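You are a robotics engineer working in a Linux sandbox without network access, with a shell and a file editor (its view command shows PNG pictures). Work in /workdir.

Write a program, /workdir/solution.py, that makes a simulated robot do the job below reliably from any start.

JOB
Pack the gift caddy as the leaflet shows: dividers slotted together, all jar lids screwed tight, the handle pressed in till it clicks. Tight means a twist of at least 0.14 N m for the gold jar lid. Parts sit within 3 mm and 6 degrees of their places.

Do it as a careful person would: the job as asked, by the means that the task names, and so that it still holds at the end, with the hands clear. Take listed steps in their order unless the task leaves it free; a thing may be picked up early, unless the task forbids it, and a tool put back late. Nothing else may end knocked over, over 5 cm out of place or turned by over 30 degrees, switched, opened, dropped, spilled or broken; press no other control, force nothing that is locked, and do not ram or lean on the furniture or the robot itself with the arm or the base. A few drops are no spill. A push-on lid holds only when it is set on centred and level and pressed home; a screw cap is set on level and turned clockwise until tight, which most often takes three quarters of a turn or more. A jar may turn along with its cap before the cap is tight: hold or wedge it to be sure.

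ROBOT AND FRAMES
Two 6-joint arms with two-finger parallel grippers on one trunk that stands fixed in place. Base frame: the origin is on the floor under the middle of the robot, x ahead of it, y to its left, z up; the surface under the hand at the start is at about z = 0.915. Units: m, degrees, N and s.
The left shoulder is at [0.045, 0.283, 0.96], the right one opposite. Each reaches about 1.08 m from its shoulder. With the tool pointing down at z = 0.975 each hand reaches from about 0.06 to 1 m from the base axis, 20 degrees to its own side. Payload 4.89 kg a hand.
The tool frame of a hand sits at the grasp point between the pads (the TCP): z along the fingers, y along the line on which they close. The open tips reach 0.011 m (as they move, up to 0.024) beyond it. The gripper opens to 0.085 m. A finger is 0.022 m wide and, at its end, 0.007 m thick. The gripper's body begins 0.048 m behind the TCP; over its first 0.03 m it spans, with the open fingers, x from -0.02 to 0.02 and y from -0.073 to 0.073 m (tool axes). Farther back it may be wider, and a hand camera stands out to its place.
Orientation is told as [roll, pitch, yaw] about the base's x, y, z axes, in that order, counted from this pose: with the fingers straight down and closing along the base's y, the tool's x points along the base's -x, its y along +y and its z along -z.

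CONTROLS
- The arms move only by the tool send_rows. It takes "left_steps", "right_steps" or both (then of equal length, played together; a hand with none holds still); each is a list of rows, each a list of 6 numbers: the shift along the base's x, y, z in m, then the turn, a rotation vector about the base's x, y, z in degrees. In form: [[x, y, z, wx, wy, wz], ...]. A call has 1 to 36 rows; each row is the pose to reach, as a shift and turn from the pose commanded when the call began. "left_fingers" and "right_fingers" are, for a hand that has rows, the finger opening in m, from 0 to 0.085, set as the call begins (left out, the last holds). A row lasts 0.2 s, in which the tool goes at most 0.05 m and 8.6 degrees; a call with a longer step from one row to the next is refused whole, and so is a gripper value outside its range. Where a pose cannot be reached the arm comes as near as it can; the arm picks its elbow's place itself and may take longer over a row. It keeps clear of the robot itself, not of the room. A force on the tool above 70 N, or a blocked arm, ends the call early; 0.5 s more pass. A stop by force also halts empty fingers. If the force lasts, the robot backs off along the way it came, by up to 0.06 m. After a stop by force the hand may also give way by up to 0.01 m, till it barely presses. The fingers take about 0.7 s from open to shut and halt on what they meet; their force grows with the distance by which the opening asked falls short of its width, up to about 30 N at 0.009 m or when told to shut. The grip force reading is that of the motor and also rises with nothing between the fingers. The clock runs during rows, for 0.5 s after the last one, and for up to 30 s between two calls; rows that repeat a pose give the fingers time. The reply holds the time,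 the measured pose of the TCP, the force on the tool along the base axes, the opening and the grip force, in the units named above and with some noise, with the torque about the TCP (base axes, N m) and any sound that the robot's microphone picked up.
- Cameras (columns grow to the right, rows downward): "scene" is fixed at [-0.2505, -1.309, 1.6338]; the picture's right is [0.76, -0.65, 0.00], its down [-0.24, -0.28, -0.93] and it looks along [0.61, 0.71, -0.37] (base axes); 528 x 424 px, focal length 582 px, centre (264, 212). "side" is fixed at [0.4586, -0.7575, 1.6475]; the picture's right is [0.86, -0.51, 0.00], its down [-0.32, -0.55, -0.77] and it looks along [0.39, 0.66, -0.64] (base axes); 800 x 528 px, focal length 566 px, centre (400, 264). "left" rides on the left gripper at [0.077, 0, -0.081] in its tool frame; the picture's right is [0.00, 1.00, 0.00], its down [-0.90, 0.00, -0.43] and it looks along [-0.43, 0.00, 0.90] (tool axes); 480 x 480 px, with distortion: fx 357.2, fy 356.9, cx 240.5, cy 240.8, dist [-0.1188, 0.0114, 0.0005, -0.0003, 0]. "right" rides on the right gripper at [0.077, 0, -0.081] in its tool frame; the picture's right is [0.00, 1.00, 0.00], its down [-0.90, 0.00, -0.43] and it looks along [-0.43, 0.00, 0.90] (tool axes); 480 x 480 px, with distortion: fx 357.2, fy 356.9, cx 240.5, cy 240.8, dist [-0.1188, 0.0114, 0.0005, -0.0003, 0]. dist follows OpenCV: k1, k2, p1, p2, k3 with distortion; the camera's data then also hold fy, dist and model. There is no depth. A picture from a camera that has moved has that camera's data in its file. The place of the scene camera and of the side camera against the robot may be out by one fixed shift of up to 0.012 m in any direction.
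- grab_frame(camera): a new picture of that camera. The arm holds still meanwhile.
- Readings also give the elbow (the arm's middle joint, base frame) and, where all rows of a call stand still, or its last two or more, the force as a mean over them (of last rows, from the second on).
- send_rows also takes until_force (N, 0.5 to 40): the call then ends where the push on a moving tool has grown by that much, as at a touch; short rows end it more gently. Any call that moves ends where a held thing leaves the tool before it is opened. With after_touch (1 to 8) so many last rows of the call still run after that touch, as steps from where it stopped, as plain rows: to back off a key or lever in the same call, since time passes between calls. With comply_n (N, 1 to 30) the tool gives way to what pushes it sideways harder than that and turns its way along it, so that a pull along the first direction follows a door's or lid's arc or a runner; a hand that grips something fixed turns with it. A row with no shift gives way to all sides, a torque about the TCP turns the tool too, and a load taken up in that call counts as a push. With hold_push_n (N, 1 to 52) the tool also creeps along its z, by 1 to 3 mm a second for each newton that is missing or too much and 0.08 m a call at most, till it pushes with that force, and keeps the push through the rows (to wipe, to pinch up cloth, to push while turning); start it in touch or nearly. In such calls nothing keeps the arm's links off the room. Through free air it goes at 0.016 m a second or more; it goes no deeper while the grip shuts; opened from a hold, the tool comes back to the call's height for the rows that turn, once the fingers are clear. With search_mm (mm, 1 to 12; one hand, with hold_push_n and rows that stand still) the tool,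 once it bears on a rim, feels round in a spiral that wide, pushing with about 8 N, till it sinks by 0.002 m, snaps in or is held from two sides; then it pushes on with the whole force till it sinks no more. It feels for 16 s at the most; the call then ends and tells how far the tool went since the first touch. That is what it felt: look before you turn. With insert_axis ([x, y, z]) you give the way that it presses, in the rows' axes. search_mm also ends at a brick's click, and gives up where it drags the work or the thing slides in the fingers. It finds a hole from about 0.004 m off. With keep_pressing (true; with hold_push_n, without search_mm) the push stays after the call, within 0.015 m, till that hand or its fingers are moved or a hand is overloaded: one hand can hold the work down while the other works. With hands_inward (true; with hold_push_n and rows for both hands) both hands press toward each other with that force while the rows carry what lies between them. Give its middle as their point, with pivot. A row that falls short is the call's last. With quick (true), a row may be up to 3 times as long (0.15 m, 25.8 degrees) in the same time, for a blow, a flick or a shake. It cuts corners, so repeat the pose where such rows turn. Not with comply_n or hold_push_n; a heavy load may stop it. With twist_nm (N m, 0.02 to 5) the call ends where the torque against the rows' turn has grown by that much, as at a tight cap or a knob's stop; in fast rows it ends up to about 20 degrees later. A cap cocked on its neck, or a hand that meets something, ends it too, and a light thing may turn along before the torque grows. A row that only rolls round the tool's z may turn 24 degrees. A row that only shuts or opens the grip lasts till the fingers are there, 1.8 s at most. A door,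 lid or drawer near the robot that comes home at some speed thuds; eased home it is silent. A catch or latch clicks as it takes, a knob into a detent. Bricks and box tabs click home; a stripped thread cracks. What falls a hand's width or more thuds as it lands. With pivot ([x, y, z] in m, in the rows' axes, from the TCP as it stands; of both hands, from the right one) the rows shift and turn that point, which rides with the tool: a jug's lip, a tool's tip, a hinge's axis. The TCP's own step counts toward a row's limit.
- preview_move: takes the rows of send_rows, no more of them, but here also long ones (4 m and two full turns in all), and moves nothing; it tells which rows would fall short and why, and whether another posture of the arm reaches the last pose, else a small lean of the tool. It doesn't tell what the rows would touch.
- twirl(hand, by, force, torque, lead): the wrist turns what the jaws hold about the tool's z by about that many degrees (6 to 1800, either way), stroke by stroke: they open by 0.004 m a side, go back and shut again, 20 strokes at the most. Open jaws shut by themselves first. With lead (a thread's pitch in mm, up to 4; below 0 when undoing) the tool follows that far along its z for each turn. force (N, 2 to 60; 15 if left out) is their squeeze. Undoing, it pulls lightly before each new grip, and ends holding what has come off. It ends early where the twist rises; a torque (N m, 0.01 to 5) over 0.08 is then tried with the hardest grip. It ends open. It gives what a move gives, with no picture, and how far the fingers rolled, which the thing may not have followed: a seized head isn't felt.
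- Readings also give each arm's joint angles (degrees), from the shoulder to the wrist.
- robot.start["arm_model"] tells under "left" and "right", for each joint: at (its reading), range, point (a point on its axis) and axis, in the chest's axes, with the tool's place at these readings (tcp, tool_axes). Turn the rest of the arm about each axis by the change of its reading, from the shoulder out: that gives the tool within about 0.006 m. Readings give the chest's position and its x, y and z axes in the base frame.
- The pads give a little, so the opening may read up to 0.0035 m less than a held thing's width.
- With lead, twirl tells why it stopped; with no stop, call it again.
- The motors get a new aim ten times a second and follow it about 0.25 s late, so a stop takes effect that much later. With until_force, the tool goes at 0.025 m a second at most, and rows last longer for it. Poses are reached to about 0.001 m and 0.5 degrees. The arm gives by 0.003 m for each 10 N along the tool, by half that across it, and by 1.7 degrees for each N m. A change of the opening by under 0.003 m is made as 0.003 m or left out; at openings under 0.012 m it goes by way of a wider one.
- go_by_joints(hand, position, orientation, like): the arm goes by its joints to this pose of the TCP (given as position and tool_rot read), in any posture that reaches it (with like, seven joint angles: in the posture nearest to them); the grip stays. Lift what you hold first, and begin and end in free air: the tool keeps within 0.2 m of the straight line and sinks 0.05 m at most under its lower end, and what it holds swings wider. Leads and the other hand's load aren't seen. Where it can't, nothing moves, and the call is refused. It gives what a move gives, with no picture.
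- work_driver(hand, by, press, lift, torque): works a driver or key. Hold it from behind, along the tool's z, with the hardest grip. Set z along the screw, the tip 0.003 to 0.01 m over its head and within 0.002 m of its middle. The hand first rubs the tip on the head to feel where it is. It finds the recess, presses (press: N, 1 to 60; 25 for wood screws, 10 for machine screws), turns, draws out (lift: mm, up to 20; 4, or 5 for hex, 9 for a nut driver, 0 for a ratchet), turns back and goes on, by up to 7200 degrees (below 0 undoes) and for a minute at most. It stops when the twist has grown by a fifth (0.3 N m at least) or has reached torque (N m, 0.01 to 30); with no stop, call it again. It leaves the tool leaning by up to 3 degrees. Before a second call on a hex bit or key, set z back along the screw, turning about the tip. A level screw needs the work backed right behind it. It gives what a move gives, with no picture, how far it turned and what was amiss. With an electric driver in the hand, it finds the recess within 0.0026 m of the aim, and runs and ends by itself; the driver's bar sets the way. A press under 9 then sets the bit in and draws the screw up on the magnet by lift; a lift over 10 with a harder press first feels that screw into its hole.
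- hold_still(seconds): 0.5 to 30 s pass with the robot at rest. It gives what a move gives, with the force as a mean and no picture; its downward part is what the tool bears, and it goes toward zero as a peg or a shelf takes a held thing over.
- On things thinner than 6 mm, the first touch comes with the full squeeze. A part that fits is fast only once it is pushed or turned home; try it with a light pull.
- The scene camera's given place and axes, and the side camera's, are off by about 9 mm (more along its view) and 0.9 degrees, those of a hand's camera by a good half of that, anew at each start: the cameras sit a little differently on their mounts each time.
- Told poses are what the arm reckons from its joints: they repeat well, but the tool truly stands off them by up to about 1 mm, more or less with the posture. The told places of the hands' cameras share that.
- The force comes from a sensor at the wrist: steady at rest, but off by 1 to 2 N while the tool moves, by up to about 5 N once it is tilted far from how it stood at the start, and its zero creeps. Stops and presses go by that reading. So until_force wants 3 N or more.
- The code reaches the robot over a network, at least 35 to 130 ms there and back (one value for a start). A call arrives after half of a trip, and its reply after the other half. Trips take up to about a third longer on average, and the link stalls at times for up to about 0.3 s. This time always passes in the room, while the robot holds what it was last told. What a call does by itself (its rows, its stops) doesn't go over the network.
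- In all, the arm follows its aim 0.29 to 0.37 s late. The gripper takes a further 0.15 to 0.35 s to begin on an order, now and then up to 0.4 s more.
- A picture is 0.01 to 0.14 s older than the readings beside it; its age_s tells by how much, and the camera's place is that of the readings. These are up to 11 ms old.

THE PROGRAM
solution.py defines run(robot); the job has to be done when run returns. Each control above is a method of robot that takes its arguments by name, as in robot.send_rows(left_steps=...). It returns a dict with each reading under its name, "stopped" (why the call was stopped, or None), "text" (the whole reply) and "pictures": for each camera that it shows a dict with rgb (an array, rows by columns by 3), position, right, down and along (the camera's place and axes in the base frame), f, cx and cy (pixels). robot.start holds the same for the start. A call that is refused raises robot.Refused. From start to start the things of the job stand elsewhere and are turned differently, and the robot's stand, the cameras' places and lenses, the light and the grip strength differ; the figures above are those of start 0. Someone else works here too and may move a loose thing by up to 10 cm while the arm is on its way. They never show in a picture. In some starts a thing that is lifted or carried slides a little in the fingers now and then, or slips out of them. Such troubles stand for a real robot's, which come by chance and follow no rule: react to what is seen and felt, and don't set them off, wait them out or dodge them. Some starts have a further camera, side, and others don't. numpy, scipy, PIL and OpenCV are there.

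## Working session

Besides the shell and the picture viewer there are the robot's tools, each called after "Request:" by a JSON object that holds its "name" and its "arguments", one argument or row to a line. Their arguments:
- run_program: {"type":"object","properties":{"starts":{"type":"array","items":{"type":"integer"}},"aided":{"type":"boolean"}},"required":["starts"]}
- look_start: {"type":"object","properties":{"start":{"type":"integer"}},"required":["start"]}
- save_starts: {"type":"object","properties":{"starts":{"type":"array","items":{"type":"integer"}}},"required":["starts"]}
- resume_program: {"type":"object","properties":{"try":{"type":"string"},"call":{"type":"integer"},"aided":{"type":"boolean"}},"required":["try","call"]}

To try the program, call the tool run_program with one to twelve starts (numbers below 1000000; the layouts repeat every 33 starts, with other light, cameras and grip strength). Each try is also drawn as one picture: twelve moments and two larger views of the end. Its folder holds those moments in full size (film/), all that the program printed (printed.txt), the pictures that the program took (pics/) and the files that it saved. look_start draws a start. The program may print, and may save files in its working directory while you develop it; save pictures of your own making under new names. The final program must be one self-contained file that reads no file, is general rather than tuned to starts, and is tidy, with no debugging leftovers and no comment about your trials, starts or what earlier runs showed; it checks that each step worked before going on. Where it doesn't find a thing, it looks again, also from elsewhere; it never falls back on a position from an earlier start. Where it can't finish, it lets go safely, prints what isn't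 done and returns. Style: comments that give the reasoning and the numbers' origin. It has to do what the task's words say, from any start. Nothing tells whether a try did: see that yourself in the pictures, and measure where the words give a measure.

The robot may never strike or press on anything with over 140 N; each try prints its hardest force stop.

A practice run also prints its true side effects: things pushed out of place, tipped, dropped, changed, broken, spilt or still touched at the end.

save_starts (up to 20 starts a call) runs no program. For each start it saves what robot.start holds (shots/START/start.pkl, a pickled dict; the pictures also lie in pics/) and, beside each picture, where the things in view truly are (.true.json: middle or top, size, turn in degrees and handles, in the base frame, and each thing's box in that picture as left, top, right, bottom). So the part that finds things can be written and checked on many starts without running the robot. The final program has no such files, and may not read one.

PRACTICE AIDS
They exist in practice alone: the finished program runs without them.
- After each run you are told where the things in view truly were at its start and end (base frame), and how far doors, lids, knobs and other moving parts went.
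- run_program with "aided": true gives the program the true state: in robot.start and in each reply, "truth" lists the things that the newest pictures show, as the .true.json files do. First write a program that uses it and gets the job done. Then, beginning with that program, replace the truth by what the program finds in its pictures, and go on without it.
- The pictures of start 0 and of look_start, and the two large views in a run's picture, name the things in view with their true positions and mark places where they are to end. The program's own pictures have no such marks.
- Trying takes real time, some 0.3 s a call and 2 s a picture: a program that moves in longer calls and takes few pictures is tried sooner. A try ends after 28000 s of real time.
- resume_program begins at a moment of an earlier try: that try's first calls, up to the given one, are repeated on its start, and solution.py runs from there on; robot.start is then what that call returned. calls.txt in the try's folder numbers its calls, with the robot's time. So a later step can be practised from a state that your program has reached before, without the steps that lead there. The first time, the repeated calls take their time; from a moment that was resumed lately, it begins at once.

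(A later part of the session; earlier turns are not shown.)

```bash
cd /workdir && cat dev/p10_motion.py
```

```text
import contextlib
import copy
import itertools
from collections import namedtuple
from functools import lru_cache

import cv2
import numpy as np
from scipy.ndimage import map_coordinates, uniform_filter
from scipy.optimize import least_squares
from scipy.spatial.transform import Rotation

cv2.setNumThreads(1)        # the pictures are too small for threads to pay

# ---------------------------------------------------------------------------------------------
# Frames and motion
# ---------------------------------------------------------------------------------------------

COUNTER = 0.915                               # height of the work top, from the task
DOWN = np.diag([-1.0, 1.0, -1.0])             # tool axes (columns) at roll = pitch = yaw = 0
UP = np.array([0.0, 0.0, 1.0])
CAMERA_AT = np.array([0.077, 0.0, -0.081])    # hand camera in the tool frame, from the task
CAMERA_ALONG = np.array([-0.4305, 0.0, 0.9026])
OPEN = 0.085
LOST = "left the tool"                        # how a call tells that the fingers lost their hold


class Trouble(Exception):
    """A step did not work; the caller may try it again."""


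def vec(*values):
    return np.array(values, float)


def unit(v):
    return v / np.linalg.norm(v)


def turn(rotvec_deg):
    return Rotation.from_rotvec(np.radians(rotvec_deg)).as_matrix()


def rotvec(R):
    return Rotation.from_matrix(R).as_rotvec(degrees=True)


def about_z(deg):
    return turn([0.0, 0.0, deg])


def heading(deg):
    return vec(np.cos(np.radians(deg)), np.sin(np.radians(deg)), 0.0)


def bearing(v):
    return float(np.degrees(np.arctan2(v[1], v[0])))


def wrap(deg, period=360.0):
    return (deg + period / 2) % period - period / 2


def tool(yaw, lean=(0.0, 0.0, 0.0)):
    """Tool axes: fingers down, turned by yaw, then leaned by a level rotation vector."""
    return turn(lean) @ about_z(yaw) @ DOWN


def yaw_and_lean(R):
    """The inverse of tool()."""
    axis = np.cross(-UP, R[:, 2])
    size = np.linalg.norm(axis)
    lean = axis / max(size, 1e-12) * np.degrees(np.arctan2(size, -R[2, 2]))
    return bearing(-(turn(-lean) @ R)[:, 0]), lean


def slant(pose):
    """How far a tool leans from pointing straight down, in degrees."""
    return 180 - pose.tilt


def tip_reach(width):
    """How far the finger tips stand beyond the TCP. Each finger swings on a 57 mm link, which
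    gives the task's 11 mm when open and 24 mm when shut."""
    return 0.024 - 0.057 + np.sqrt(0.057 ** 2 - (width / 2 - 0.006) ** 2)


class Pose:
    """A place and axes; calling it takes points from its own frame to the outer one."""

    def __init__(self, p, R=np.eye(3)):
        self.p, self.R = np.array(p, float), R

    def __call__(self, points):
        return self.p + np.asarray(points) @ self.R.T

    def __matmul__(self, other):
        return Pose(self(other.p), self.R @ other.R)

    def local(self, points):
        return (np.asarray(points) - self.p) @ self.R

    def moved(self, shift):
        return Pose(self.p + shift, self.R)

    def turned(self, rotvec_deg, about):
        return Pose(about + turn(rotvec_deg) @ (self.p - about), turn(rotvec_deg) @ self.R)

    def gap(self, other):
        """Distance (m) and angle (degrees) to another pose."""
        return np.linalg.norm(self.p - other.p), np.linalg.norm(rotvec(self.R @ other.R.T))

    @property
    def inverse(self):
        return Pose(-self.p @ self.R, self.R.T)

    @property
    def yaw(self):
        return bearing(self.R[:, 0])

    @property
    def tilt(self):
        return float(np.degrees(np.arccos(np.clip(self.R[2, 2], -1, 1))))


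class Arm:
    """One arm with its gripper and camera."""

    def __init__(self, link, name):
        self.link, self.name = link, name
        self.side = 1.0 if name == "left" else -1.0
        model = link.robot.start["arm_model"][name]
        self.shoulder = np.array(model["point"][0]) + link.robot.start["chest position"]
        self.aside = Pose([0.46, self.side * 0.42, 1.2], tool(0))       # out of the other arm's way
        self.aim = self.pose                  # the commanded pose, from which rows count
        self.mount = np.zeros(6)              # the camera's offset from its told place
        self.gain = np.ones(3)                # and what evens out its colour cast
        self.load = self.held = None          # the part in the fingers, and its pose in the tool frame
        self.gripped = 0.0                    # the opening at which they met it

    def read(self, key):
        return np.array(self.link.reply[f"{self.name}_{key}"], float)

    @property
    def p(self):
        return self.read("position")

    @property
    def R(self):
        return Rotation.from_euler("xyz", self.read("tool_rot"), degrees=True).as_matrix() @ DOWN

    @property
    def width(self):
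        return float(self.read("width"))

    @property
    def force(self):
        return self.read("wrist_force")

    @property
    def torque(self):
        return self.read("ft_torque")

    @property
    def pose(self):
        return Pose(self.p, self.R)

    def posture(self, pose):
        """(length to spare before the elbow is straight, turn of the last joint, the two ends of
        the wrist's housing) at a pose. The lengths are those of robot.start["arm_model"]: 0.425 +
        0.392 m to the wrist, which reaches 0.134 m out of the arm's plane, then 0.1 m and 0.242 m."""
        x, _, z = pose.R.T
        w = pose.p - 0.242 * z - self.shoulder
        out = np.hypot(w[0], w[1])
        if out < 0.25:
            return -1.0, 0.0, np.array([pose.p, pose.p])
        azimuth = bearing(w) + self.side * np.degrees(np.arcsin(0.134 / out))
        link = unit(np.cross(z, heading(azimuth + 90)))
        wrist = w - 0.1 * link
        spare = 0.817 - np.hypot(wrist @ heading(azimuth), wrist[2])
        roll = np.degrees(np.arctan2(-x @ np.cross(link, z), -x @ link))
        return spare, roll, self.shoulder + [wrist, wrist + self.side * 0.134 * heading(azimuth + 90)]

    def reaches(self, pose):
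        """The last joint ends at 175 degrees. Beyond 0.21 m to the far side, the arm would meet
        the trunk or the other arm."""
        spare, roll, _ = self.posture(pose)
        return spare >= 0.006 and abs(roll) < 165 and self.side * pose.p[1] > -0.21

    def within_reach(self, pose):
        """The pose, leaned outward about the finger tips as far as its distance calls for."""
        axis = unit(np.cross(pose.p - self.shoulder, UP))
        for lean in range(0, 50, 2):
            leaned = pose.turned(lean * axis, pose([0, 0, 0.02]))
            if self.posture(leaned)[0] >= 0.012:
                return leaned
        raise Trouble(f"the {self.name} arm does not reach {np.round(pose.p, 2)}")

    def send(self, rows, fingers=None, **options):
        args = {f"{self.name}_steps": [[float(x) for x in row] for row in rows]}
        if fingers is not None:
            args[f"{self.name}_fingers"] = float(np.clip(fingers, 0.0, OPEN))
        stopped = self.link.call("send_rows", **args, **options)["stopped"]
        # The commanded pose is not told. The arm settles anywhere within about 0.7 mm and 0.4
        # degrees of it, so a reading corrects the reckoning by a third only, unless the call
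        # ended elsewhere than its rows said.
        aim = Pose(self.aim.p + rows[-1][:3], turn(rows[-1][3:]) @ self.aim.R)
        miss, twist = aim.gap(self.pose)
        trust = 1.0 if stopped or miss > 0.002 or twist > 1.2 else 0.33
        self.aim = Pose(aim.p + trust * (self.p - aim.p), turn(trust * rotvec(self.R @ aim.R.T)) @ aim.R)
        if self.load:
            part = self.load
            part.pose = self.pose @ self.held
            if (stopped and LOST in stopped) or self.width < max(self.gripped - 0.006, 0.001):
                self.load = None
                raise Trouble(f"the {part.name} slipped out of the hand")
        return stopped

    def line(self, start, goal, via=(), step=0.04, sweep_step=7.0):
        """The poses, one for each row, from a start by way of some points to a goal.
        The yaw runs the way round that keeps the last joint inside its range."""
        corners = np.array([start.p, *via, goal.p])
        along = np.r_[0, np.cumsum(np.linalg.norm(np.diff(corners, axis=0), axis=1) + 1e-9)]
        (yaw0, lean0), (yaw1, lean1) = yaw_and_lean(start.R), yaw_and_lean(goal.R)
        roll = self.posture(goal)[1] - self.posture(start)[1]
        sweep = roll + wrap(yaw1 - yaw0 - roll)
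        # A row may turn 8.6 degrees; the ramps below make the fastest row 1.25 times the mean.
        count = 1.25 * max(along[-1] / step, (abs(sweep) + np.linalg.norm(lean1 - lean0)) / sweep_step)
        count = max(int(np.ceil(count)), 1)
        t = np.arange(1, count + 1) / count
        t = np.where(t < 0.2, t * t / 0.32, np.where(t > 0.8, 1 - (1 - t) ** 2 / 0.32, 1.25 * t - 0.125))
        return [Pose([np.interp(s * along[-1], along, c) for c in corners.T],
                     tool(yaw0 + s * sweep, lean0 + s * (lean1 - lean0))) for s in t]

    def follow(self, poses, fingers=None, **options):
        """Goes through the poses and rests at the last; gives the reason for a stop, if any."""
        poses = [*poses, poses[-1]]
        while poses:
            # A call takes 36 rows, and has to stay under half a turn for a rotation vector to be clear.
            chunk = list(itertools.takewhile(lambda pose: pose.gap(self.aim)[1] < 140, poses[:36]))
            rows = [np.r_[pose.p - self.aim.p, rotvec(pose.R @ self.aim.R.T)] for pose in chunk]
            stopped = self.send(rows, fingers, **options)
            if stopped and LOST in stopped:     # empty fingers leaving what they pressed on
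                done = int(np.argmin([np.dot(pose.gap(self.aim), (1, 0.005)) for pose in chunk]))
                poses = poses[done:]
            elif stopped:
                return stopped
            else:
                poses, fingers = poses[len(chunk):], None
        return None

    def path(self, goal, via=(), fingers=None, step=0.04, sweep_step=7.0, **options):
        return self.follow(self.line(self.aim, goal, via, step, sweep_step), fingers, **options)

    def arrive(self, goal, stopped):
        """Makes sure that a move through free air has ended at its goal."""
        if not stopped and (self.pose.gap(goal)[0] > 0.002 or self.pose.gap(goal)[1] > 1.2):
            stopped = self.path(goal)
        if stopped or self.pose.gap(goal)[0] > 0.004:
            raise Trouble(f"the {self.name} arm did not get to {np.round(goal.p, 2)}: {stopped}")

    def go(self, goal, via=(), fingers=None, step=0.04):
        self.arrive(goal, self.path(goal, via, fingers, step))

    def feel(self, goal, step, force=4.0):
        """A slow move that ends at a touch. Gives how far short of the goal that was, or None."""
        stopped = self.path(goal, step=step, until_force=force)
        return self.pose.gap(goal)[0] if stopped else None

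    def press(self, force, angle=0.0, **options):
        """Pushes along the fingers and, once the push has built up, turns clockwise by an angle.
        At 4 degrees a row, a stop by twist comes no more than 7 degrees late."""
        turns = [0] * 7 + list(np.linspace(0, angle, int(np.ceil(angle / 4)) + 1))
        stopped = self.send([np.r_[0, 0, 0, a * self.R[:, 2]] for a in turns], hold_push_n=force, **options)
        # The push stays on till the hand is moved; the arm has given by 3 mm for each 10 N.
        self.aim = self.pose.moved(0.0003 * force * self.R[:, 2])
        return stopped

    def fingers(self, width):
        self.send([np.zeros(6)] * 2, width)
        return self.width

    def let_go(self, width):
        self.load = None
        self.fingers(width)

    def picture(self):
        shot = self.link.robot.grab_frame(camera=self.name)["pictures"][self.name]
        return View(shot, self)


class Link:
    """The robot, with its newest readings."""

    def __init__(self, robot):
        self.robot, self.reply = robot, robot.start
        self.snapped = False        # whether the microphone has heard a push fit go home

    def call(self, control, **args):
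        try:
            self.reply = getattr(self.robot, control)(**args)
        except self.robot.Refused as refusal:
            raise Trouble(f"the robot refused a move: {refusal}") from refusal
        self.snapped |= "heard: snap" in self.reply["text"]
        return self.reply
```

```bash
cd /workdir && cat dev/p60_parts.py && cat dev/z_dev.py && cat sum.sh lg.sh
```

```text
# ---------------------------------------------------------------------------------------------
# The parts, their places in the caddy, and how the hand may hold them
# ---------------------------------------------------------------------------------------------

BOARD = COUNTER + 0.009     # top of the board and of the tray on which the parts are laid out


@lru_cache(None)
def hand_shape(width_mm):
    """The hand in its tool frame: pads, fingers, links, body, wrist and camera. The sizes are the
    task's, and those of the fingers' backs as the cameras show them."""
    w, tip = width_mm / 2, 1000 * tip_reach(width_mm / 1000)
    links = 61 + 12 * width_mm / 85
    return Boxes(mirrored((-11, 11, w, w + 6.5, tip - 8.5, tip), (-11, 11, w, w + 12, tip - 36, tip - 8.5),
                          (-19, 19, w, w + 24, tip - 42, tip - 36), (-19, 19, w, w + 36, -48, tip - 42),
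                          (-20, 20, -links, links, -78, -48), (-45, 45, -45, 45, -240, -78))
                 + [(45, 102, -25, 25, -125, -72)], 0.05)


Hold = namedtuple("Hold", "pose width cost")       # the tool in the part's frame, and the width gripped


def grips(width, tips, yaws, leans, cost=0.0, beyond=0.0):
    """Holds with the finger tips' middle at one of `tips` (mm) or so far beyond it, the hand
    turned by a yaw and leaned about the line on which the fingers close."""
    found = []
    for tip, yaw, lean in itertools.product(tips, yaws, leans):
        R = tool(yaw) @ turn([0, lean, 0])
        found.append(Hold(Pose(vec(*tip) / 1000 + R[:, 2] * (beyond - tip_reach(width)), R), width, cost))
    return found


def all_round(width, tips, yaws, beyond):
    """Holds from every side, for a part that may lie any way. Deeper ones are safer."""
    return [hold for k, depth in enumerate(beyond) for hold in grips(width, tips, yaws, range(-180, 180, 9), k, depth)]


def edgewise(x):
    """Holds on a divider that lies flat: by its long edges, x mm off its middle, tips flush with its far face."""
    found = []
    for end, face, way in itertools.product((-1, 1), repeat=3):
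        R = np.array([[way * face, 0, 0], [0, 0, -way], [0, face, 0]], float).T
        found.append(Hold(Pose(vec(end * x / 1000, face * (0.0015 - tip_reach(0.042)), 0.021), R), 0.042, 0))
    return found


class Part:
    """One thing of the job. `seat` is its place in the caddy's frame (x, y, z in mm, and yaw),
    `period` the turn after which it looks the same (0: round). With `holds` it can be packed;
    when it has fallen, `rescues` serve to set it right and `passes` to hand it to the other hand."""

    def __init__(self, name, shape, colour, seat, period, holds, rescues=(), passes=()):
        self.name, self.shape, self.colour = name, shape, colour
        self.seat = Pose(vec(*seat[:3]) / 1000, about_z(seat[3]))
        self.period, self.holds, self.rescues, self.passes = period, holds, rescues, passes
        self.body = JAR_GLASS if shape is JAR else shape
        self.slim = shape in (LONG, SHORT, HANDLE)
        # The rating from which it counts as seen lies midway between what it gets and what other
        # things get: round gold spots and long dark edges are common on a kitchen counter.
        self.enough = 0.45 if shape is LID else 0.33 if shape is HANDLE else 0.22
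        self.pose = None            # in the base frame, once found
        self.sure = False           # whether nothing has happened to it since
        self.missed = False         # whether the last search failed; then a weaker match will do
        self.origin = None          # where it was last taken from
        self.mirages = []           # places where a closer look did not show it
        self.blocked = []           # places where the hand's body met something on the way to it
        self.packed = self.done = False     # let go at its place; finished and checked there
        self.fault = None           # why it is not done
        self.jar = None             # for a lid: the jar that it goes on,
        self.turned = 0.0           # how far it has been screwed down,
        self.tight = False          # and whether that was to the end

    @property
    def handled(self):
        return self.origin is not None

    def solid(self):
        """Points all over it, to keep the hand clear of."""
        return self.pose(np.r_[self.body.faces, self.body.points])

    def lowest(self, pose):
        return pose(self.body.hull)[:, 2].min()

    def spins(self):
        return [Pose(np.zeros(3), about_z(yaw)) for yaw in range(0, 360, self.period or 10)]

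    def seats(self):
        return [self.seat @ spin for spin in self.spins()]

    def reversed(self, pose):
        """The pose turned end over end."""
        return pose.turned(180 * pose.R[:, 1], pose(self.shape.middle))

    def tipped(self, angle):
        """Its pose over the origin when it is tipped by an angle and touches the level z = 0."""
        pose = Pose(np.zeros(3), turn([angle, 0, 0]))
        return pose.moved(-pose(self.shape.middle) * [1, 1, 0] - self.lowest(pose) * UP)

    def rests(self):
        """The ways in which it usually lies on a level, upright first."""
        return [self.tipped(angle) for angle in {CADDY: [0], LID: [0, 180][:1 + self.handled]}.get(self.shape, [0, 90])]


def leaflet_parts():
    """The parts in the leaflet's order. Seen from the heart's side, x runs to the right; the cells
    are 60 mm squares, and each aim lies between a cell's middle and that of its clear space."""
    every, leans = range(0, 360, 10), (0, -8, 8, -16, 16, -24, 24)
    long = ([hold for x in (0, -40, 40, -80, 80) for hold in grips(0.003, [(x, 0, 24)], (0, 180), leans, abs(x) / 40)],
            all_round(0.003, [(x, 0, 21) for x in (-105, -80, -30, 30, 80, 105)], (0, 180), (0, -0.008)), edgewise(45))
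    # A short divider is held off its middle, where the fingers pass the long one and the uprights.
    short = (grips(0.003, [(-37, 0, 24), (37, 0, 24)], (0, 180), leans),
             all_round(0.003, [(x, 0, 21) for x in (-45, -20, 20, 45)], (0, 180), (0, -0.008)), edgewise(37))
    tin = (grips(0.047, [(0, 0, 55)], every[::9], leans),
           all_round(0.044, [(0, 0, 42), (0, 0, 20)], every[::9], (0.012, 0.004)))
    bottle = (grips(0.0236, [(0, 0, 77)], every, leans),
              all_round(0.0456, [(0, 0, 38), (0, 0, 18)], every, (0.012, 0.007)))
    jar = (grips(0.0395, [(0, 0, 55.5)], every, leans),
           all_round(0.047, [(0, 0, 35), (0, 0, 18)], every, (0.012, 0.007)))
    rim = (grips(0.046, [(0, 0, 3.5)], every, leans),
           all_round(0.046, [(0, 0, 6), (0, 0, -1)], every, (0.005,)), all_round(0.046, [(0, 0, -1)], every, (0.005,)))
    # The handle lies far out, where the hand has to lean about it; it then rolls to fit the pads.
    bar = [Hold(hold.pose.turned([lean, 0, 0], vec(0, 0, 0.007)).moved(abs(lean) * 0.00015 * UP), hold.width, abs(lean) / 8)
           for hold in grips(0.012, [(0, 0, 3)], (0, 180), (0,)) for lean in range(-25, 26, 5)]
    rolled = [Hold(hold.pose.turned([roll, 0, 0], HANDLE.middle), 0.0135 if roll % 180 else 0.012, abs(hold.pose.p[0]) * 30)
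              for hold in grips(0.012, [(x, 0, 3) for x in (-60, -30, 0, 30, 60)], (0, 180), leans) for roll in (0, 90, 270)]
    xs = (-90.4, -30, 30, 90.4)
    parts = [
        Part("long divider", LONG, "card", (0, 0, 8, 0), 180, *long),
        *[Part(f"short divider {k + 1}", SHORT, "card", (x, 0, 8, 90), 180, *short) for k, x in enumerate((-60, 0, 60))],
        Part("cocoa tin", TIN, "cocoa", (xs[2], 30.4, 8, 0), 90, *tin),
        Part("tea tin", TIN, "tea", (xs[1], 30.4, 8, 0), 90, *tin),
        Part("maple syrup", BOTTLE, "maple", (xs[0], 30.4, 8, 0), 0, *bottle),
        Part("honey", BOTTLE, "honey", (xs[3], 30.4, 8, 0), 0, *bottle),
        *[Part(f"{jam} jar", JAR, jam, (x, -30.4, 8, 0), 0, *jar)
          for jam, x in zip(("strawberry", "apricot", "blueberry", "mint"), xs)],
        *[Part(f"lid {k + 1}", LID, "gold", (x, -30.4, 64.5, 0), 0, *rim) for k, x in enumerate(xs)],
        Part("handle", HANDLE, "walnut", (0, 0, 117.5, 0), 180, bar, rolled),
    ]
    for under, lid in zip(parts[8:12], parts[12:16]):
        lid.jar = under
    return parts


def caddy_part():
    """The caddy is held by a long wall, between two ribs."""
    walls = grips(0.0066, [(x, y, 24) for x in (-30, 30) for y in (-63.5, 63.5)], (0, 180), (0, -10, 10))
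    return Part("caddy", CADDY, "pine", (0, 0, 0, 0), 360, walls)


def heart_share(pose, views):
    """How red the spot is where the caddy's heart would be; None if no view faces that wall."""
    spot = pose(vec(*[(x, -0.0668, z) for x in np.linspace(-0.076, -0.064, 4) for z in (0.021, 0.026, 0.031)]))
    shares = [view.likeness("heart", view.project(spot)).mean() for view in views
              if unit(spot.mean(0) - view.p) @ pose.R[:, 1] > 0.2 and view.sees(spot).all()]
    return max(shares, default=None)


# ---- development wrapper ----
MAXT=12
import pickle, os, time, traceback, copyreg
np.set_printoptions(precision=4, suppress=True, linewidth=170)
class _Robot:
    def __init__(s, r): s.r=r; s.start=r.start; s.Refused=r.Refused; s.n=0; s.truth={}; s.take(r.start)
    def take(s, rep):
        if 'truth' in rep: s.truth=rep['truth']
    def __getattr__(s, name):
        def f(**k):
            s.n+=1; rep=getattr(s.r,name)(**k); s.take(rep)
            _C.write(f"#{s.n} {name} { {a:(len(b) if 'steps' in a else b) for a,b in k.items()} }\n{rep.get('text','')[:1500]}\n"); _C.flush()
            if rep.get('stopped'): say('  STOP', rep['stopped'][:200])
            for l in rep.get('text','').splitlines():
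                if any(w in l.lower() for w in ('sound','heard')): say('  SOUND', l[:200])
            return rep
        return f
_L=open('log.txt','w'); _C=open('replies.txt','w'); _R=None
_T=[0,0]; MAXP=6
class _Skip(Exception): pass
def say(*w):
    if w[0] is None: return
    if isinstance(w[0],tuple): w=w[0]
    if w[0]=='TROUBLE' and 'ValueError' in w[1]: _L.write(traceback.format_exc()[-1500:])
    if w[0]=='TROUBLE' and '(test)' not in str(w[1]):
        _T[0]+=1; _T[1]+=1
        if _T[1]>MAXP: _L.write('SKIP '+str(w)+'\n'); _L.flush(); raise _Skip()
        if _T[0]>MAXT: _L.write('ABORT '+str(w)+'\n'); _L.flush(); raise RuntimeError('too many troubles')
    _L.write(f"#{_R.n} "+' '.join(f'{x:.4f}' if isinstance(x,float) else str(x) for x in w)+'\n'); _L.flush()
_KEY={'lid':'lid','cocoa':'cocoa','tea':'tea t','long':'long','short':'short'}
def note(part,pose,rating,tag=''):
    if pose is None: return say(tag,part.name,'none')
    k=part.name.split()[0]; c=pose(part.shape.middle); err=''
    ts=[t for t in _R.truth if _KEY.get(k,k) in t['name']]
    if ts:
        t=min(ts,key=lambda t:np.linalg.norm(c[:2]-t['centre'][:2]))
        err=f"err {np.round((c-t['centre'])*1000,1)} {wrap(pose.yaw-t['yaw'],part.period or 360):.1f} tilt {t['tilt']}"
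    say(tag,part.name,f'r={rating:.2f}',np.round(pose.p,4),f'{pose.yaw:.1f} t{pose.tilt:.1f}',err)
def lidnote(c):
    say('   ',*[f"{t['name'][:9]} {np.round((t['centre']-c)*1000)} y{t['yaw']} t{t['tilt']}" for t in _R.truth if ('jar' in t['name']) and np.linalg.norm(c[:2]-t['centre'][:2])<.02])
def _picture(self):
    shot=self.link.robot.grab_frame(camera=self.name)["pictures"][self.name]
    pickle.dump(dict(shot=shot,p=self.p,R=self.R,width=self.width,arm=self.name,mount=self.mount,gain=self.gain,truth=_R.truth),open(f'v{_R.n:04d}.pkl','wb'))
    return View(shot,self)
Arm.picture=_picture
DROPS={}
_follow=Arm.follow
def _follow2(self,poses,fingers=None,**o):
    part=self.load
    if part is not None and DROPS.get(part.name) and len(poses)>14 and not o:
        f=DROPS[part.name].pop(0)
        if f is not None:
            k=int(f*len(poses)) if f>=0 else len(poses)+int(f); k=max(k,5)
            _follow(self,poses[:k-3]); self.load=None; w=self.width
            _follow(self,poses[k-3:k+1],w+0.012); part.pose=self.pose@self.held; self.fingers(0)
            raise Trouble(f'the {part.name} was dropped (test) at {k}/{len(poses)}')
    return _follow(self,poses,fingers,**o)
Arm.follow=_follow2
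def _state(job):
    return dict(arms={n:(a.mount,a.gain) for n,a in job.arms.items()},model=job.link.robot.start['arm_model'],chest=job.link.robot.start['chest position'],
                parts=[{k:((v.p,v.R) if isinstance(v,Pose) else v) for k,v in vars(p).items() if k in('pose','packed','done','turned','tight','sure')} for p in [job.caddy,*job.parts]],reply={k:v for k,v in job.link.reply.items() if k!='pictures'})
def run(robot):
    global _R
    _R=R=_Robot(robot); first=0
    if RESUME:
        S=pickle.load(open(RESUME,'rb')); R.start={**S['reply'],**R.start,'arm_model':S['model'],'chest position':S['chest']}; R.n=S['n']; first=S['step']
    job=Job(R)
    if RESUME:
        for n,(m,g) in S['arms'].items(): job.arms[n].mount,job.arms[n].gain=m,g
        for p,d in zip([job.caddy,*job.parts],S['parts']):
            p.sure=d['pose'] is not None
            for k,v in d.items(): setattr(p,k,Pose(*v) if k=='pose' and v is not None else v)
    try:
        for i,step in enumerate([lambda: job.persist(job.begin),*[lambda p=p: job.attempt(p) for p in job.sequence()],job.end]):
            if i<first: continue
            if i>=LAST: break
            pickle.dump({**_state(job),'n':R.n,'step':i},open(f's{i}.pkl','wb')); say('==== step',i,'t',job.link.reply.get('t'),'cpu',round(time.process_time()))
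            _T[1]=0
            try: step()
            except _Skip: job.free_hands()
    except Exception:
        say(traceback.format_exc()[-900:]); print(traceback.format_exc()[-200:])
#!/bin/bash
# sum.sh RUN : troubles and the lowest ratings of each try
for d in /workdir/runs/$1*; do echo "== $(basename $d) $(grep -c . $d/log.txt) lines; $(tail -1 $d/calls.txt); $(cat $d/printed.txt | tail -1 | cut -c1-200)"; grep -e TROUBLE -e SKIP -e ABORT -e Error -e 'heard: [^s]' $d/log.txt | cut -c1-130; done
#!/bin/bash
cat /workdir/runs/$1*/log.txt | grep -v -e 'side caddy' -e 'own caddy' -e 'force on the tool changed' -e ' miss ' | cut -c1-${2:-150}
```

```bash
cd /workdir && cat dev/p70_scene.py
```

```text
# ---------------------------------------------------------------------------------------------
# Knowing where things are
# ---------------------------------------------------------------------------------------------

AREA = (0.42, -0.78), (1.06, 0.86)      # the part of the counter within the arms' reach
WORK_SPOT = vec(0.585, 0.03, COUNTER)   # where both arms reach all of the caddy with the hand upright
CLEAR = 0.60        # rating that no fit with edges mistaken for each other reaches
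ANGLES = (0, 0), (15, 8), (-15, 4)      # each new search looks from further round, and more steeply
OVER_ALL = COUNTER + 0.175              # TCP level at which the finger tips clear the caddy's uprights


def look_pose(target, yaw, dip, distance):
    """Tool pose whose camera looks at the target along a bearing, `dip` degrees below level."""
    R = tool(yaw, (64.5 - dip) * heading(yaw - 90))
    return Pose(target - R @ (distance * CAMERA_ALONG + CAMERA_AT), R)


class Scene:
    """The two arms, the parts, and all the looking that keeps the parts' poses up to date."""

    def __init__(self, robot):
        self.link = Link(robot)
        self.arms = {name: Arm(self.link, name) for name in ("left", "right")}
        self.caddy, self.parts = caddy_part(), leaflet_parts()
        self.overviews = 0

    def other(self, arm):
        return self.arms["right" if arm.name == "left" else "left"]

    def known(self, but=None):
        return [part for part in [self.caddy, *self.parts] if part.pose is not None and part is not but]

    def covers(self, part, at):
        """What may hide some of the part at a pose: (shape, pose) of its neighbours and its contents."""
        others = [(o.shape, at @ part.pose.inverse @ o.pose if part is self.caddy and o.packed else o.pose)
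                  for o in self.known(part)]
        return [(shape, pose) for shape, pose in others
                if np.linalg.norm(pose.p - at.p) < (0.3 if CADDY in (shape, part.shape) else 0.16)]

    def hand_cover(self, arm):
        return hand_shape(round(1000 * arm.width)), arm.pose

    def set_caddy(self, pose):
        for part in self.parts:
            if part.packed:
                part.pose = pose @ self.caddy.pose.inverse @ part.pose
        self.caddy.pose = pose

    def rise(self, arm):
        if arm.p[2] < OVER_ALL - 0.002:
            arm.go(arm.within_reach(arm.pose.moved((OVER_ALL - arm.p[2]) * UP)))

    def arm_for(self, spot):
        return self.arms["left" if spot[1] > WORK_SPOT[1] else "right"]

    def stand_aside(self, arm):
        if arm.pose.gap(arm.aside)[0] > 0.01:
            self.rise(arm)
            arm.go(arm.aside, fingers=OPEN)

    def watch(self, arm, spot):
        """Sets an idle arm's camera where it sees a spot of the caddy from the side, with its
        fingers 0.17 m short of it: out of the way of a hand that works there."""
        goal = look_pose(vec(spot[0], spot[1], COUNTER + 0.075), -arm.side * 52, 32, 0.36)
        if arm.pose.gap(goal)[0] > 0.01:
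            self.rise(arm)
            arm.go(goal, fingers=OPEN)

    def calibrate(self, arm):
        """Finds the camera's place on its mount from five views of the bare counter. Turning the
        hand shows the sideways errors, shifting it that of the height, leaning it those of tilt."""
        for x, y in ((0.58, 0.25), (0.56, 0.12), (0.55, 0.33)):
            views = []
            for dx, dy, z, R in ((0, 0, 1.10, tool(90)), (0, -0.06, 1.09, tool(0)), (0, 0.06, 1.09, tool(0)),
                                 (-0.06, 0, 1.09, tool(0, (0, -20, 0))), (0, 0, 1.10, tool(-90))):
                arm.go(Pose([x + dx, arm.side * y + dy, z], R), fingers=OPEN)
                views.append(arm.picture())
            mount, misfit, matches = solve_mount(views)
            if misfit < 0.0003 and matches > 100:       # sound matches agree to about 0.1 mm
                arm.mount, arm.gain = mount, counter_gain(views)
                return
        raise Trouble(f"the {arm.name} camera could not be calibrated")

    def overview(self):
        """Views of the whole counter, near and far, and each time from other angles."""
        swing, steeper = ANGLES[self.overviews % 3]
        self.overviews += 1
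        views = []
        for arm in self.arms.values():
            self.rise(arm)
            self.stand_aside(self.other(arm))
            for x, y, yaw, dip in ((0.66, 0.02, -10, 66), (0.84, 0.08, -15, 58), (0.88, 0.27, 0, 62),
                                   (0.88, 0.42, 20, 58), (0.80, 0.55, 15, 62), (0.64, 0.36, 0, 66)):
                pose = look_pose(vec(x, arm.side * y, COUNTER), arm.side * (yaw + swing), dip + steeper, 0.46)
                arm.go(arm.within_reach(pose), fingers=OPEN)
                views.append(arm.picture())
        return views

    def rate(self, part, pose, views, spread, reaches=(6, 4, 2, 2), more=(), frame=None):
        """Fits the part near a pose. The rating is high only if both edges and colour agree."""
        views = [v for v in views if np.linalg.norm(v.p - pose.p) < SIGHT]
        covers = self.covers(part, pose) + list(more)
        pose, support = fit(part.shape, pose, views, spread, covers, reaches, frame)
        if part is self.caddy and part.done:    # filled, it shows little but shadow; its many edges suffice
            return pose, support ** 2
        share = colour_share(part.shape, part.colour, pose, views, covers) if views else 0.0
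        return pose, support ** 2 * np.sqrt(min(share / 0.4, 1))

    def rate_widely(self, part, pose, views, spread, more=(), frame=None, tries=24):
        """The same from many first guesses, scattered as widely as `spread` says, for a part that
        may be farther off than one fit reaches. It ends at the first clear match."""
        scatter = np.random.default_rng(0).normal(size=(tries, 6)) * spread
        best = pose, 0.0
        for x in [np.zeros(6), *scatter]:
            guess = varied(pose, frame or Pose(pose(part.shape.middle)), x)
            best = max(best, self.rate(part, guess, views, 0.6 * vec(*spread), (8, 5, 3, 2), more, frame), key=lambda f: f[1])
            if best[1] > CLEAR:
                break
        return self.rate(part, best[0], views, 0.6 * vec(*spread), (3, 2, 2), more, frame)

    def confirm(self, arm, part, view, spread, more=()):
        """Fits a part near where it should be in a hand's view; None if it is not there. A lamp
        mirrored in its top can spoil a view, so a poor one is repeated from 5 cm aside."""
        here, least = arm.aim, 0.26 if part.shape is LID else 0.19      # an empty spot stays under that
        pose, rating = self.rate_widely(part, part.pose, [view], spread, more, tries=12)
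        if rating < 1.4 * least:
            note(part, pose, rating, "poor")
            arm.go(here.moved(vec(-0.05, 0, 0.03)))
            pose, rating = max((pose, rating), self.rate_widely(part, part.pose, [arm.picture()], spread, more, tries=12),
                               key=lambda f: f[1])
            arm.go(here)
        note(part, pose, rating, "packed" if part.packed else "hover")
        return pose if rating > least else None

    def taken(self, part, pose):
        """Whether the part would cut into another known one there, as a look-alike does."""
        inner = pose(0.3 * part.shape.middle + 0.7 * part.shape.faces[::5])
        others = [o for o in self.known(part) if o is not part.jar and not (part is self.caddy and o.packed)]
        return (any(np.linalg.norm(pose.p - p) < 0.01 for p in part.mirages)
                or any(np.mean(o.shape.distance(o.pose.local(inner)) < 0.002) > 0.15 for o in others
                       if np.linalg.norm(o.pose.p - pose.p) < 0.3))

    def search(self, part, maps):
        """For each way in which the part usually lies, the best-rated place in the maps that no
        other known part takes up."""
        # Between the counter and the board, a fit reaches either level.
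        level, slack, tilt = (COUNTER, 0.001, 0.2) if part is self.caddy else ((COUNTER + BOARD) / 2, 0.004, 0.5)
        for rest in part.rests():
            step = np.degrees(0.005 / np.linalg.norm(rest(part.shape.faces)[:, :2], axis=1).max())
            period = 360 if 1 < rest.tilt < 179 else min(part.period, 180)
            yaws = np.arange(0, period, step) if period else [0]        # the ends miss by 2.5 mm at most
            guesses = maps.likely(part.shape, part.colour, rest.moved(level * UP), yaws)
            found = [self.rate(part, guess, maps.views, (0.004, 0.004, slack, tilt, tilt, 3))
                     for guess in itertools.islice((g for g in guesses if not self.taken(part, g)), 14)]
            pose, rating = max((f for f in found if not self.taken(part, f[0])), key=lambda f: f[1], default=(None, 0))
            if part.shape is LID and 0.1 < rating < CLEAR:      # it may lean on the tray's edge
                pose, rating = self.rate_widely(part, pose, maps.views, (0.003, 0.003, 0.003, 12, 12, 1))
            if pose is not None:
                yield pose
            if rating > 1.3 * part.enough and not part.handled:
                break

    def search_fallen(self, part, views, spot):
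        """The likeliest poses round a spot for a part that may lean on something or lie on top of it."""
        near = [o for o in self.known(part) if np.linalg.norm(o.pose.p - spot) < 0.3]
        blind = [view.without(o.pose(o.shape.hull) for o in near if o.colour == part.colour) for view in views]
        guesses = tumbled(part.shape, part.colour, blind, spot, [(o.shape, o.pose) for o in near])
        rng, swing = np.random.default_rng(0), np.degrees(0.006 / part.shape.radius)

        def judged(guess):
            pose, rating = self.rate(part, guess, views, (0.005, 0.005, 0.005, swing, swing, swing), (8, 5, 3, 2))
            return self.evidence(part, pose, rating, views), pose

        # Labels and shade leave the colour's guess up to 35 degrees off, with one face right at
        # best. So the six best are swung about their corners at random, and keep what fits better.
        best = sorted(map(judged, itertools.islice(guesses, 30)), key=lambda b: -b[0])[:6]
        for _ in range(30):
            best = [max(b, judged(b[1].turned(rng.normal(size=3) * 1.5 * swing, b[1](rng.choice(part.shape.hull)))),
                        key=lambda b: b[0]) for b in best]
        return [pose for _, pose in best]

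    def evidence(self, part, pose, rating, views):
        """Ranks rival poses of a part by how much outline the pictures bear out, beyond the third
        that any pose gets by chance. A part stays aslant or aloft only on something, and that
        is seldom a thing not known."""
        hull = pose(np.r_[part.body.hull, part.body.faces])
        if hull[:, 2].min() < COUNTER - 0.006 or self.taken(part, pose):
            return -np.inf
        level = np.abs(pose.R[2]).max() > 0.99 if part.period else abs(wrap(pose.tilt, 90)) < 8
        if not (level and hull[:, 2].min() < BOARD + 0.005):
            propped = any(o.body.distance(o.pose.local(hull)).min() < 0.005 for o in self.known(part))
            rating *= 0.9 if propped else 0.65
        pixels = [view.project(pose(shown_edges(part.shape, pose, view, self.covers(part, pose))[0]))
                  for view in views if np.linalg.norm(view.p - pose.p) < SIGHT]
        return sum(len(np.unique(np.round(p / 3), axis=0)) for p in pixels) * (np.sqrt(rating) - 0.35)

    def grounded(self, part, pose, views):
        """Refits a part with what the pictures tell least well taken as known: what is nearly level
        is level (leaning on a 9 mm edge tips a lid by 11 degrees or more), and stands on the counter
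        or the board. Heights come out up to 4 mm too low, which is not held against the rating."""
        if part.slim or part is self.caddy:
            pose = lengthwise(part.shape, pose, views, self.covers(part, pose), 0.04)
        if not part.period and 7 < pose.tilt < 173:     # a round part's x axis may as well be the level one
            pose = pose @ Pose(np.zeros(3), about_z(bearing(pose.R[2]) + 90))
        top = max([*pose.R.T, *-pose.R.T], key=lambda axis: axis[2])
        if top[2] > np.cos(np.radians(7)):
            pose = pose.turned(np.degrees(np.cross(top, UP)), pose(part.shape.middle))
            low = part.lowest(pose)
            if low < BOARD + 0.005:
                pose = pose.moved(((COUNTER if low < COUNTER + 0.003 else BOARD) - low) * UP)
                pose = self.rate(part, pose, views, (0.002, 0.002, 0.0001, 0.02, 0.02, 1), (3, 2, 2))[0]
                return pose, self.rate(part, pose, views, (0.001, 0.001, 0.001, 0.02, 0.02, 1), (3, 2, 2))[1]
        return self.rate(part, pose, views, (0.002, 0.002, 0.002, 2, 2, 2), (3, 2, 2))

    def likeliest(self, part, poses, views):
        """The best of some rival poses, with its rating. The handle is alike on top and beneath."""
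        found = [self.grounded(part, pose, views) for pose in poses if part.shape is not HANDLE or pose.tilt < 135]
        say("rivals", [(round(float(r), 2), round(p.tilt), round(max(self.evidence(part, p, r, views), -99))) for p, r in found])
        return max(found, key=lambda f: self.evidence(part, *f, views), default=(None, 0))

    def locate(self, part, maps, spot=None):
        """Searches the maps for the part, and for any pose round a spot where it may have fallen.
        Takes note of it, and tells whether it was there."""
        views, poses = maps.views, list(self.search(part, maps))
        if part.handled and part is not self.caddy:     # it may have fallen right onto its seat
            spread = 0.002, 0.002, 0.003, *[np.degrees(0.002 / part.shape.radius)] * 3
            poses.append(self.rate_widely(part, self.caddy.pose @ part.seat, views, spread, tries=8)[0])
        plain = any(self.grounded(part, pose, views)[1] > 0.75 for pose in poses if spot is not None)
        if spot is not None and part is not self.caddy and not plain:
            poses += self.search_fallen(part, views, spot)
        if part.handled and part is not self.caddy:     # it may have fallen end over end
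            poses += [part.reversed(pose) for pose in poses]
        pose, rating = self.likeliest(part, poses, views)
        if pose is not None and part is not self.caddy and (part.handled or pose.tilt > 45):
            # Its two ends look much alike, so both ways round get a close fit before it is settled.
            spread = 0.003, 0.003, 0.002, *[np.degrees(0.003 / part.shape.radius)] * 3
            rivals = [self.rate_widely(part, guess, views, spread)[0] for guess in (pose, part.reversed(pose))]
            pose, rating = self.likeliest(part, [pose, *rivals], views)
        note(part, pose, rating)
        pose = pose if rating > part.enough * (0.7 if part.missed else 1) else None
        if pose is not None and part is self.caddy:
            pose = self.heart_first(pose, maps.views)
        if pose is not None and part is self.caddy and part.pose is not None:
            self.set_caddy(pose)
        elif pose is not None:
            part.pose = pose
        part.sure = pose is not None
        return part.sure

    def heart_first(self, pose, views):
        """The caddy's shape is the same both ways round; the heart tells which is its front.
        Once that is settled, it is taken to have turned the shorter way."""
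        flipped = pose @ Pose(np.zeros(3), about_z(180))
        if self.caddy.done:
            return min(pose, flipped, key=lambda p: p.gap(self.caddy.pose)[1])
        here, there = heart_share(pose, views), heart_share(flipped, views)
        turned = (there or 0) > max(here or 0, 0.4) or (there is None and here is not None and here < 0.1)
        return flipped if turned else pose

    def survey(self):
        """Searches the whole counter for all that is missing. Plain, large things come first, so
        that their edges are not taken for those of a divider or the handle."""
        maps = Maps(self.overview(), *AREA)
        for part in sorted([self.caddy, *self.parts], key=lambda part: part.slim):
            if not (part.sure or part.packed):
                part.missed = not self.locate(part, maps)

    def find(self, part):
        """Looks for a part that is not where it was thought to be: first round its last place,
        from three sides, then over the whole counter."""
        part.sure = False
        if part.pose is not None:
            last = part.pose(part.shape.middle) * [1, 1, 0] + COUNTER * UP
            arm = self.arm_for(last)
            self.rise(arm)
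            self.stand_aside(self.other(arm))
            views, (more, steeper) = [], ANGLES[(self.overviews - 1) % 3]
            for swing, dip in ((-40, 58), (0, 74), (40, 58)):
                pose = look_pose(last + 0.03 * UP, bearing(last - arm.shoulder) + swing + more, dip + steeper, 0.37)
                arm.go(arm.within_reach(pose), fingers=OPEN)
                views.append(arm.picture())
            part.mirages = [p for p in part.mirages if p is not part.pose.p]
            if self.locate(part, Maps(views, last[:2] - 0.16, last[:2] + 0.16), last):      # moves go up to 0.1 m
                return
            part.mirages.append(part.pose.p)
        self.survey()
        if not part.sure:
            raise Trouble(f"the {part.name} is not to be found")

    def see_caddy(self, arm, spot, both):
        """Renews the caddy's pose from the working hand's view, so that the arm's own errors drop
        out, and gives the views. The other hand looks too if asked or if the first is in doubt.
        The arms disagree by about 1 mm, so its camera is moved to where it sees the same pose."""
        caddy, own = self.caddy, arm.picture()
        spread, reaches = (0.002, 0.002, 0.0008, 0.1, 0.1, 0.5), (8, 5, 3, 2, 2, 2)
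        pose, own_rating = self.rate(caddy, caddy.pose, [own], spread, reaches)
        note(caddy, pose, own_rating, "own")
        if own_rating > 0.4 and not both:       # shifted lengthwise, it would still have half its edges in line
            self.set_caddy(pose)
            return [own]
        self.watch(self.other(arm), spot)
        side = self.other(arm).picture()
        for searched in (False, True):
            seen, side_rating = self.rate(caddy, caddy.pose, [side], spread, reaches, [self.hand_cover(arm)])
            pose, own_rating = self.rate(caddy, seen, [own], spread, reaches)
            note(caddy, seen, side_rating, "side")
            if max(side_rating, own_rating) > (0.2 if searched else 0.33):
                break
            if searched or not self.locate(caddy, Maps([own, side], pose.p[:2] - 0.13, pose.p[:2] + 0.13)):
                caddy.sure = False
                raise Trouble("the caddy is not where it was")
        self.set_caddy(pose if own_rating > 0.25 else seen)
        if side_rating > 0.25:
            side.move(caddy.pose @ seen.inverse)
        side.weight = 0.5
        return [own, side]
```

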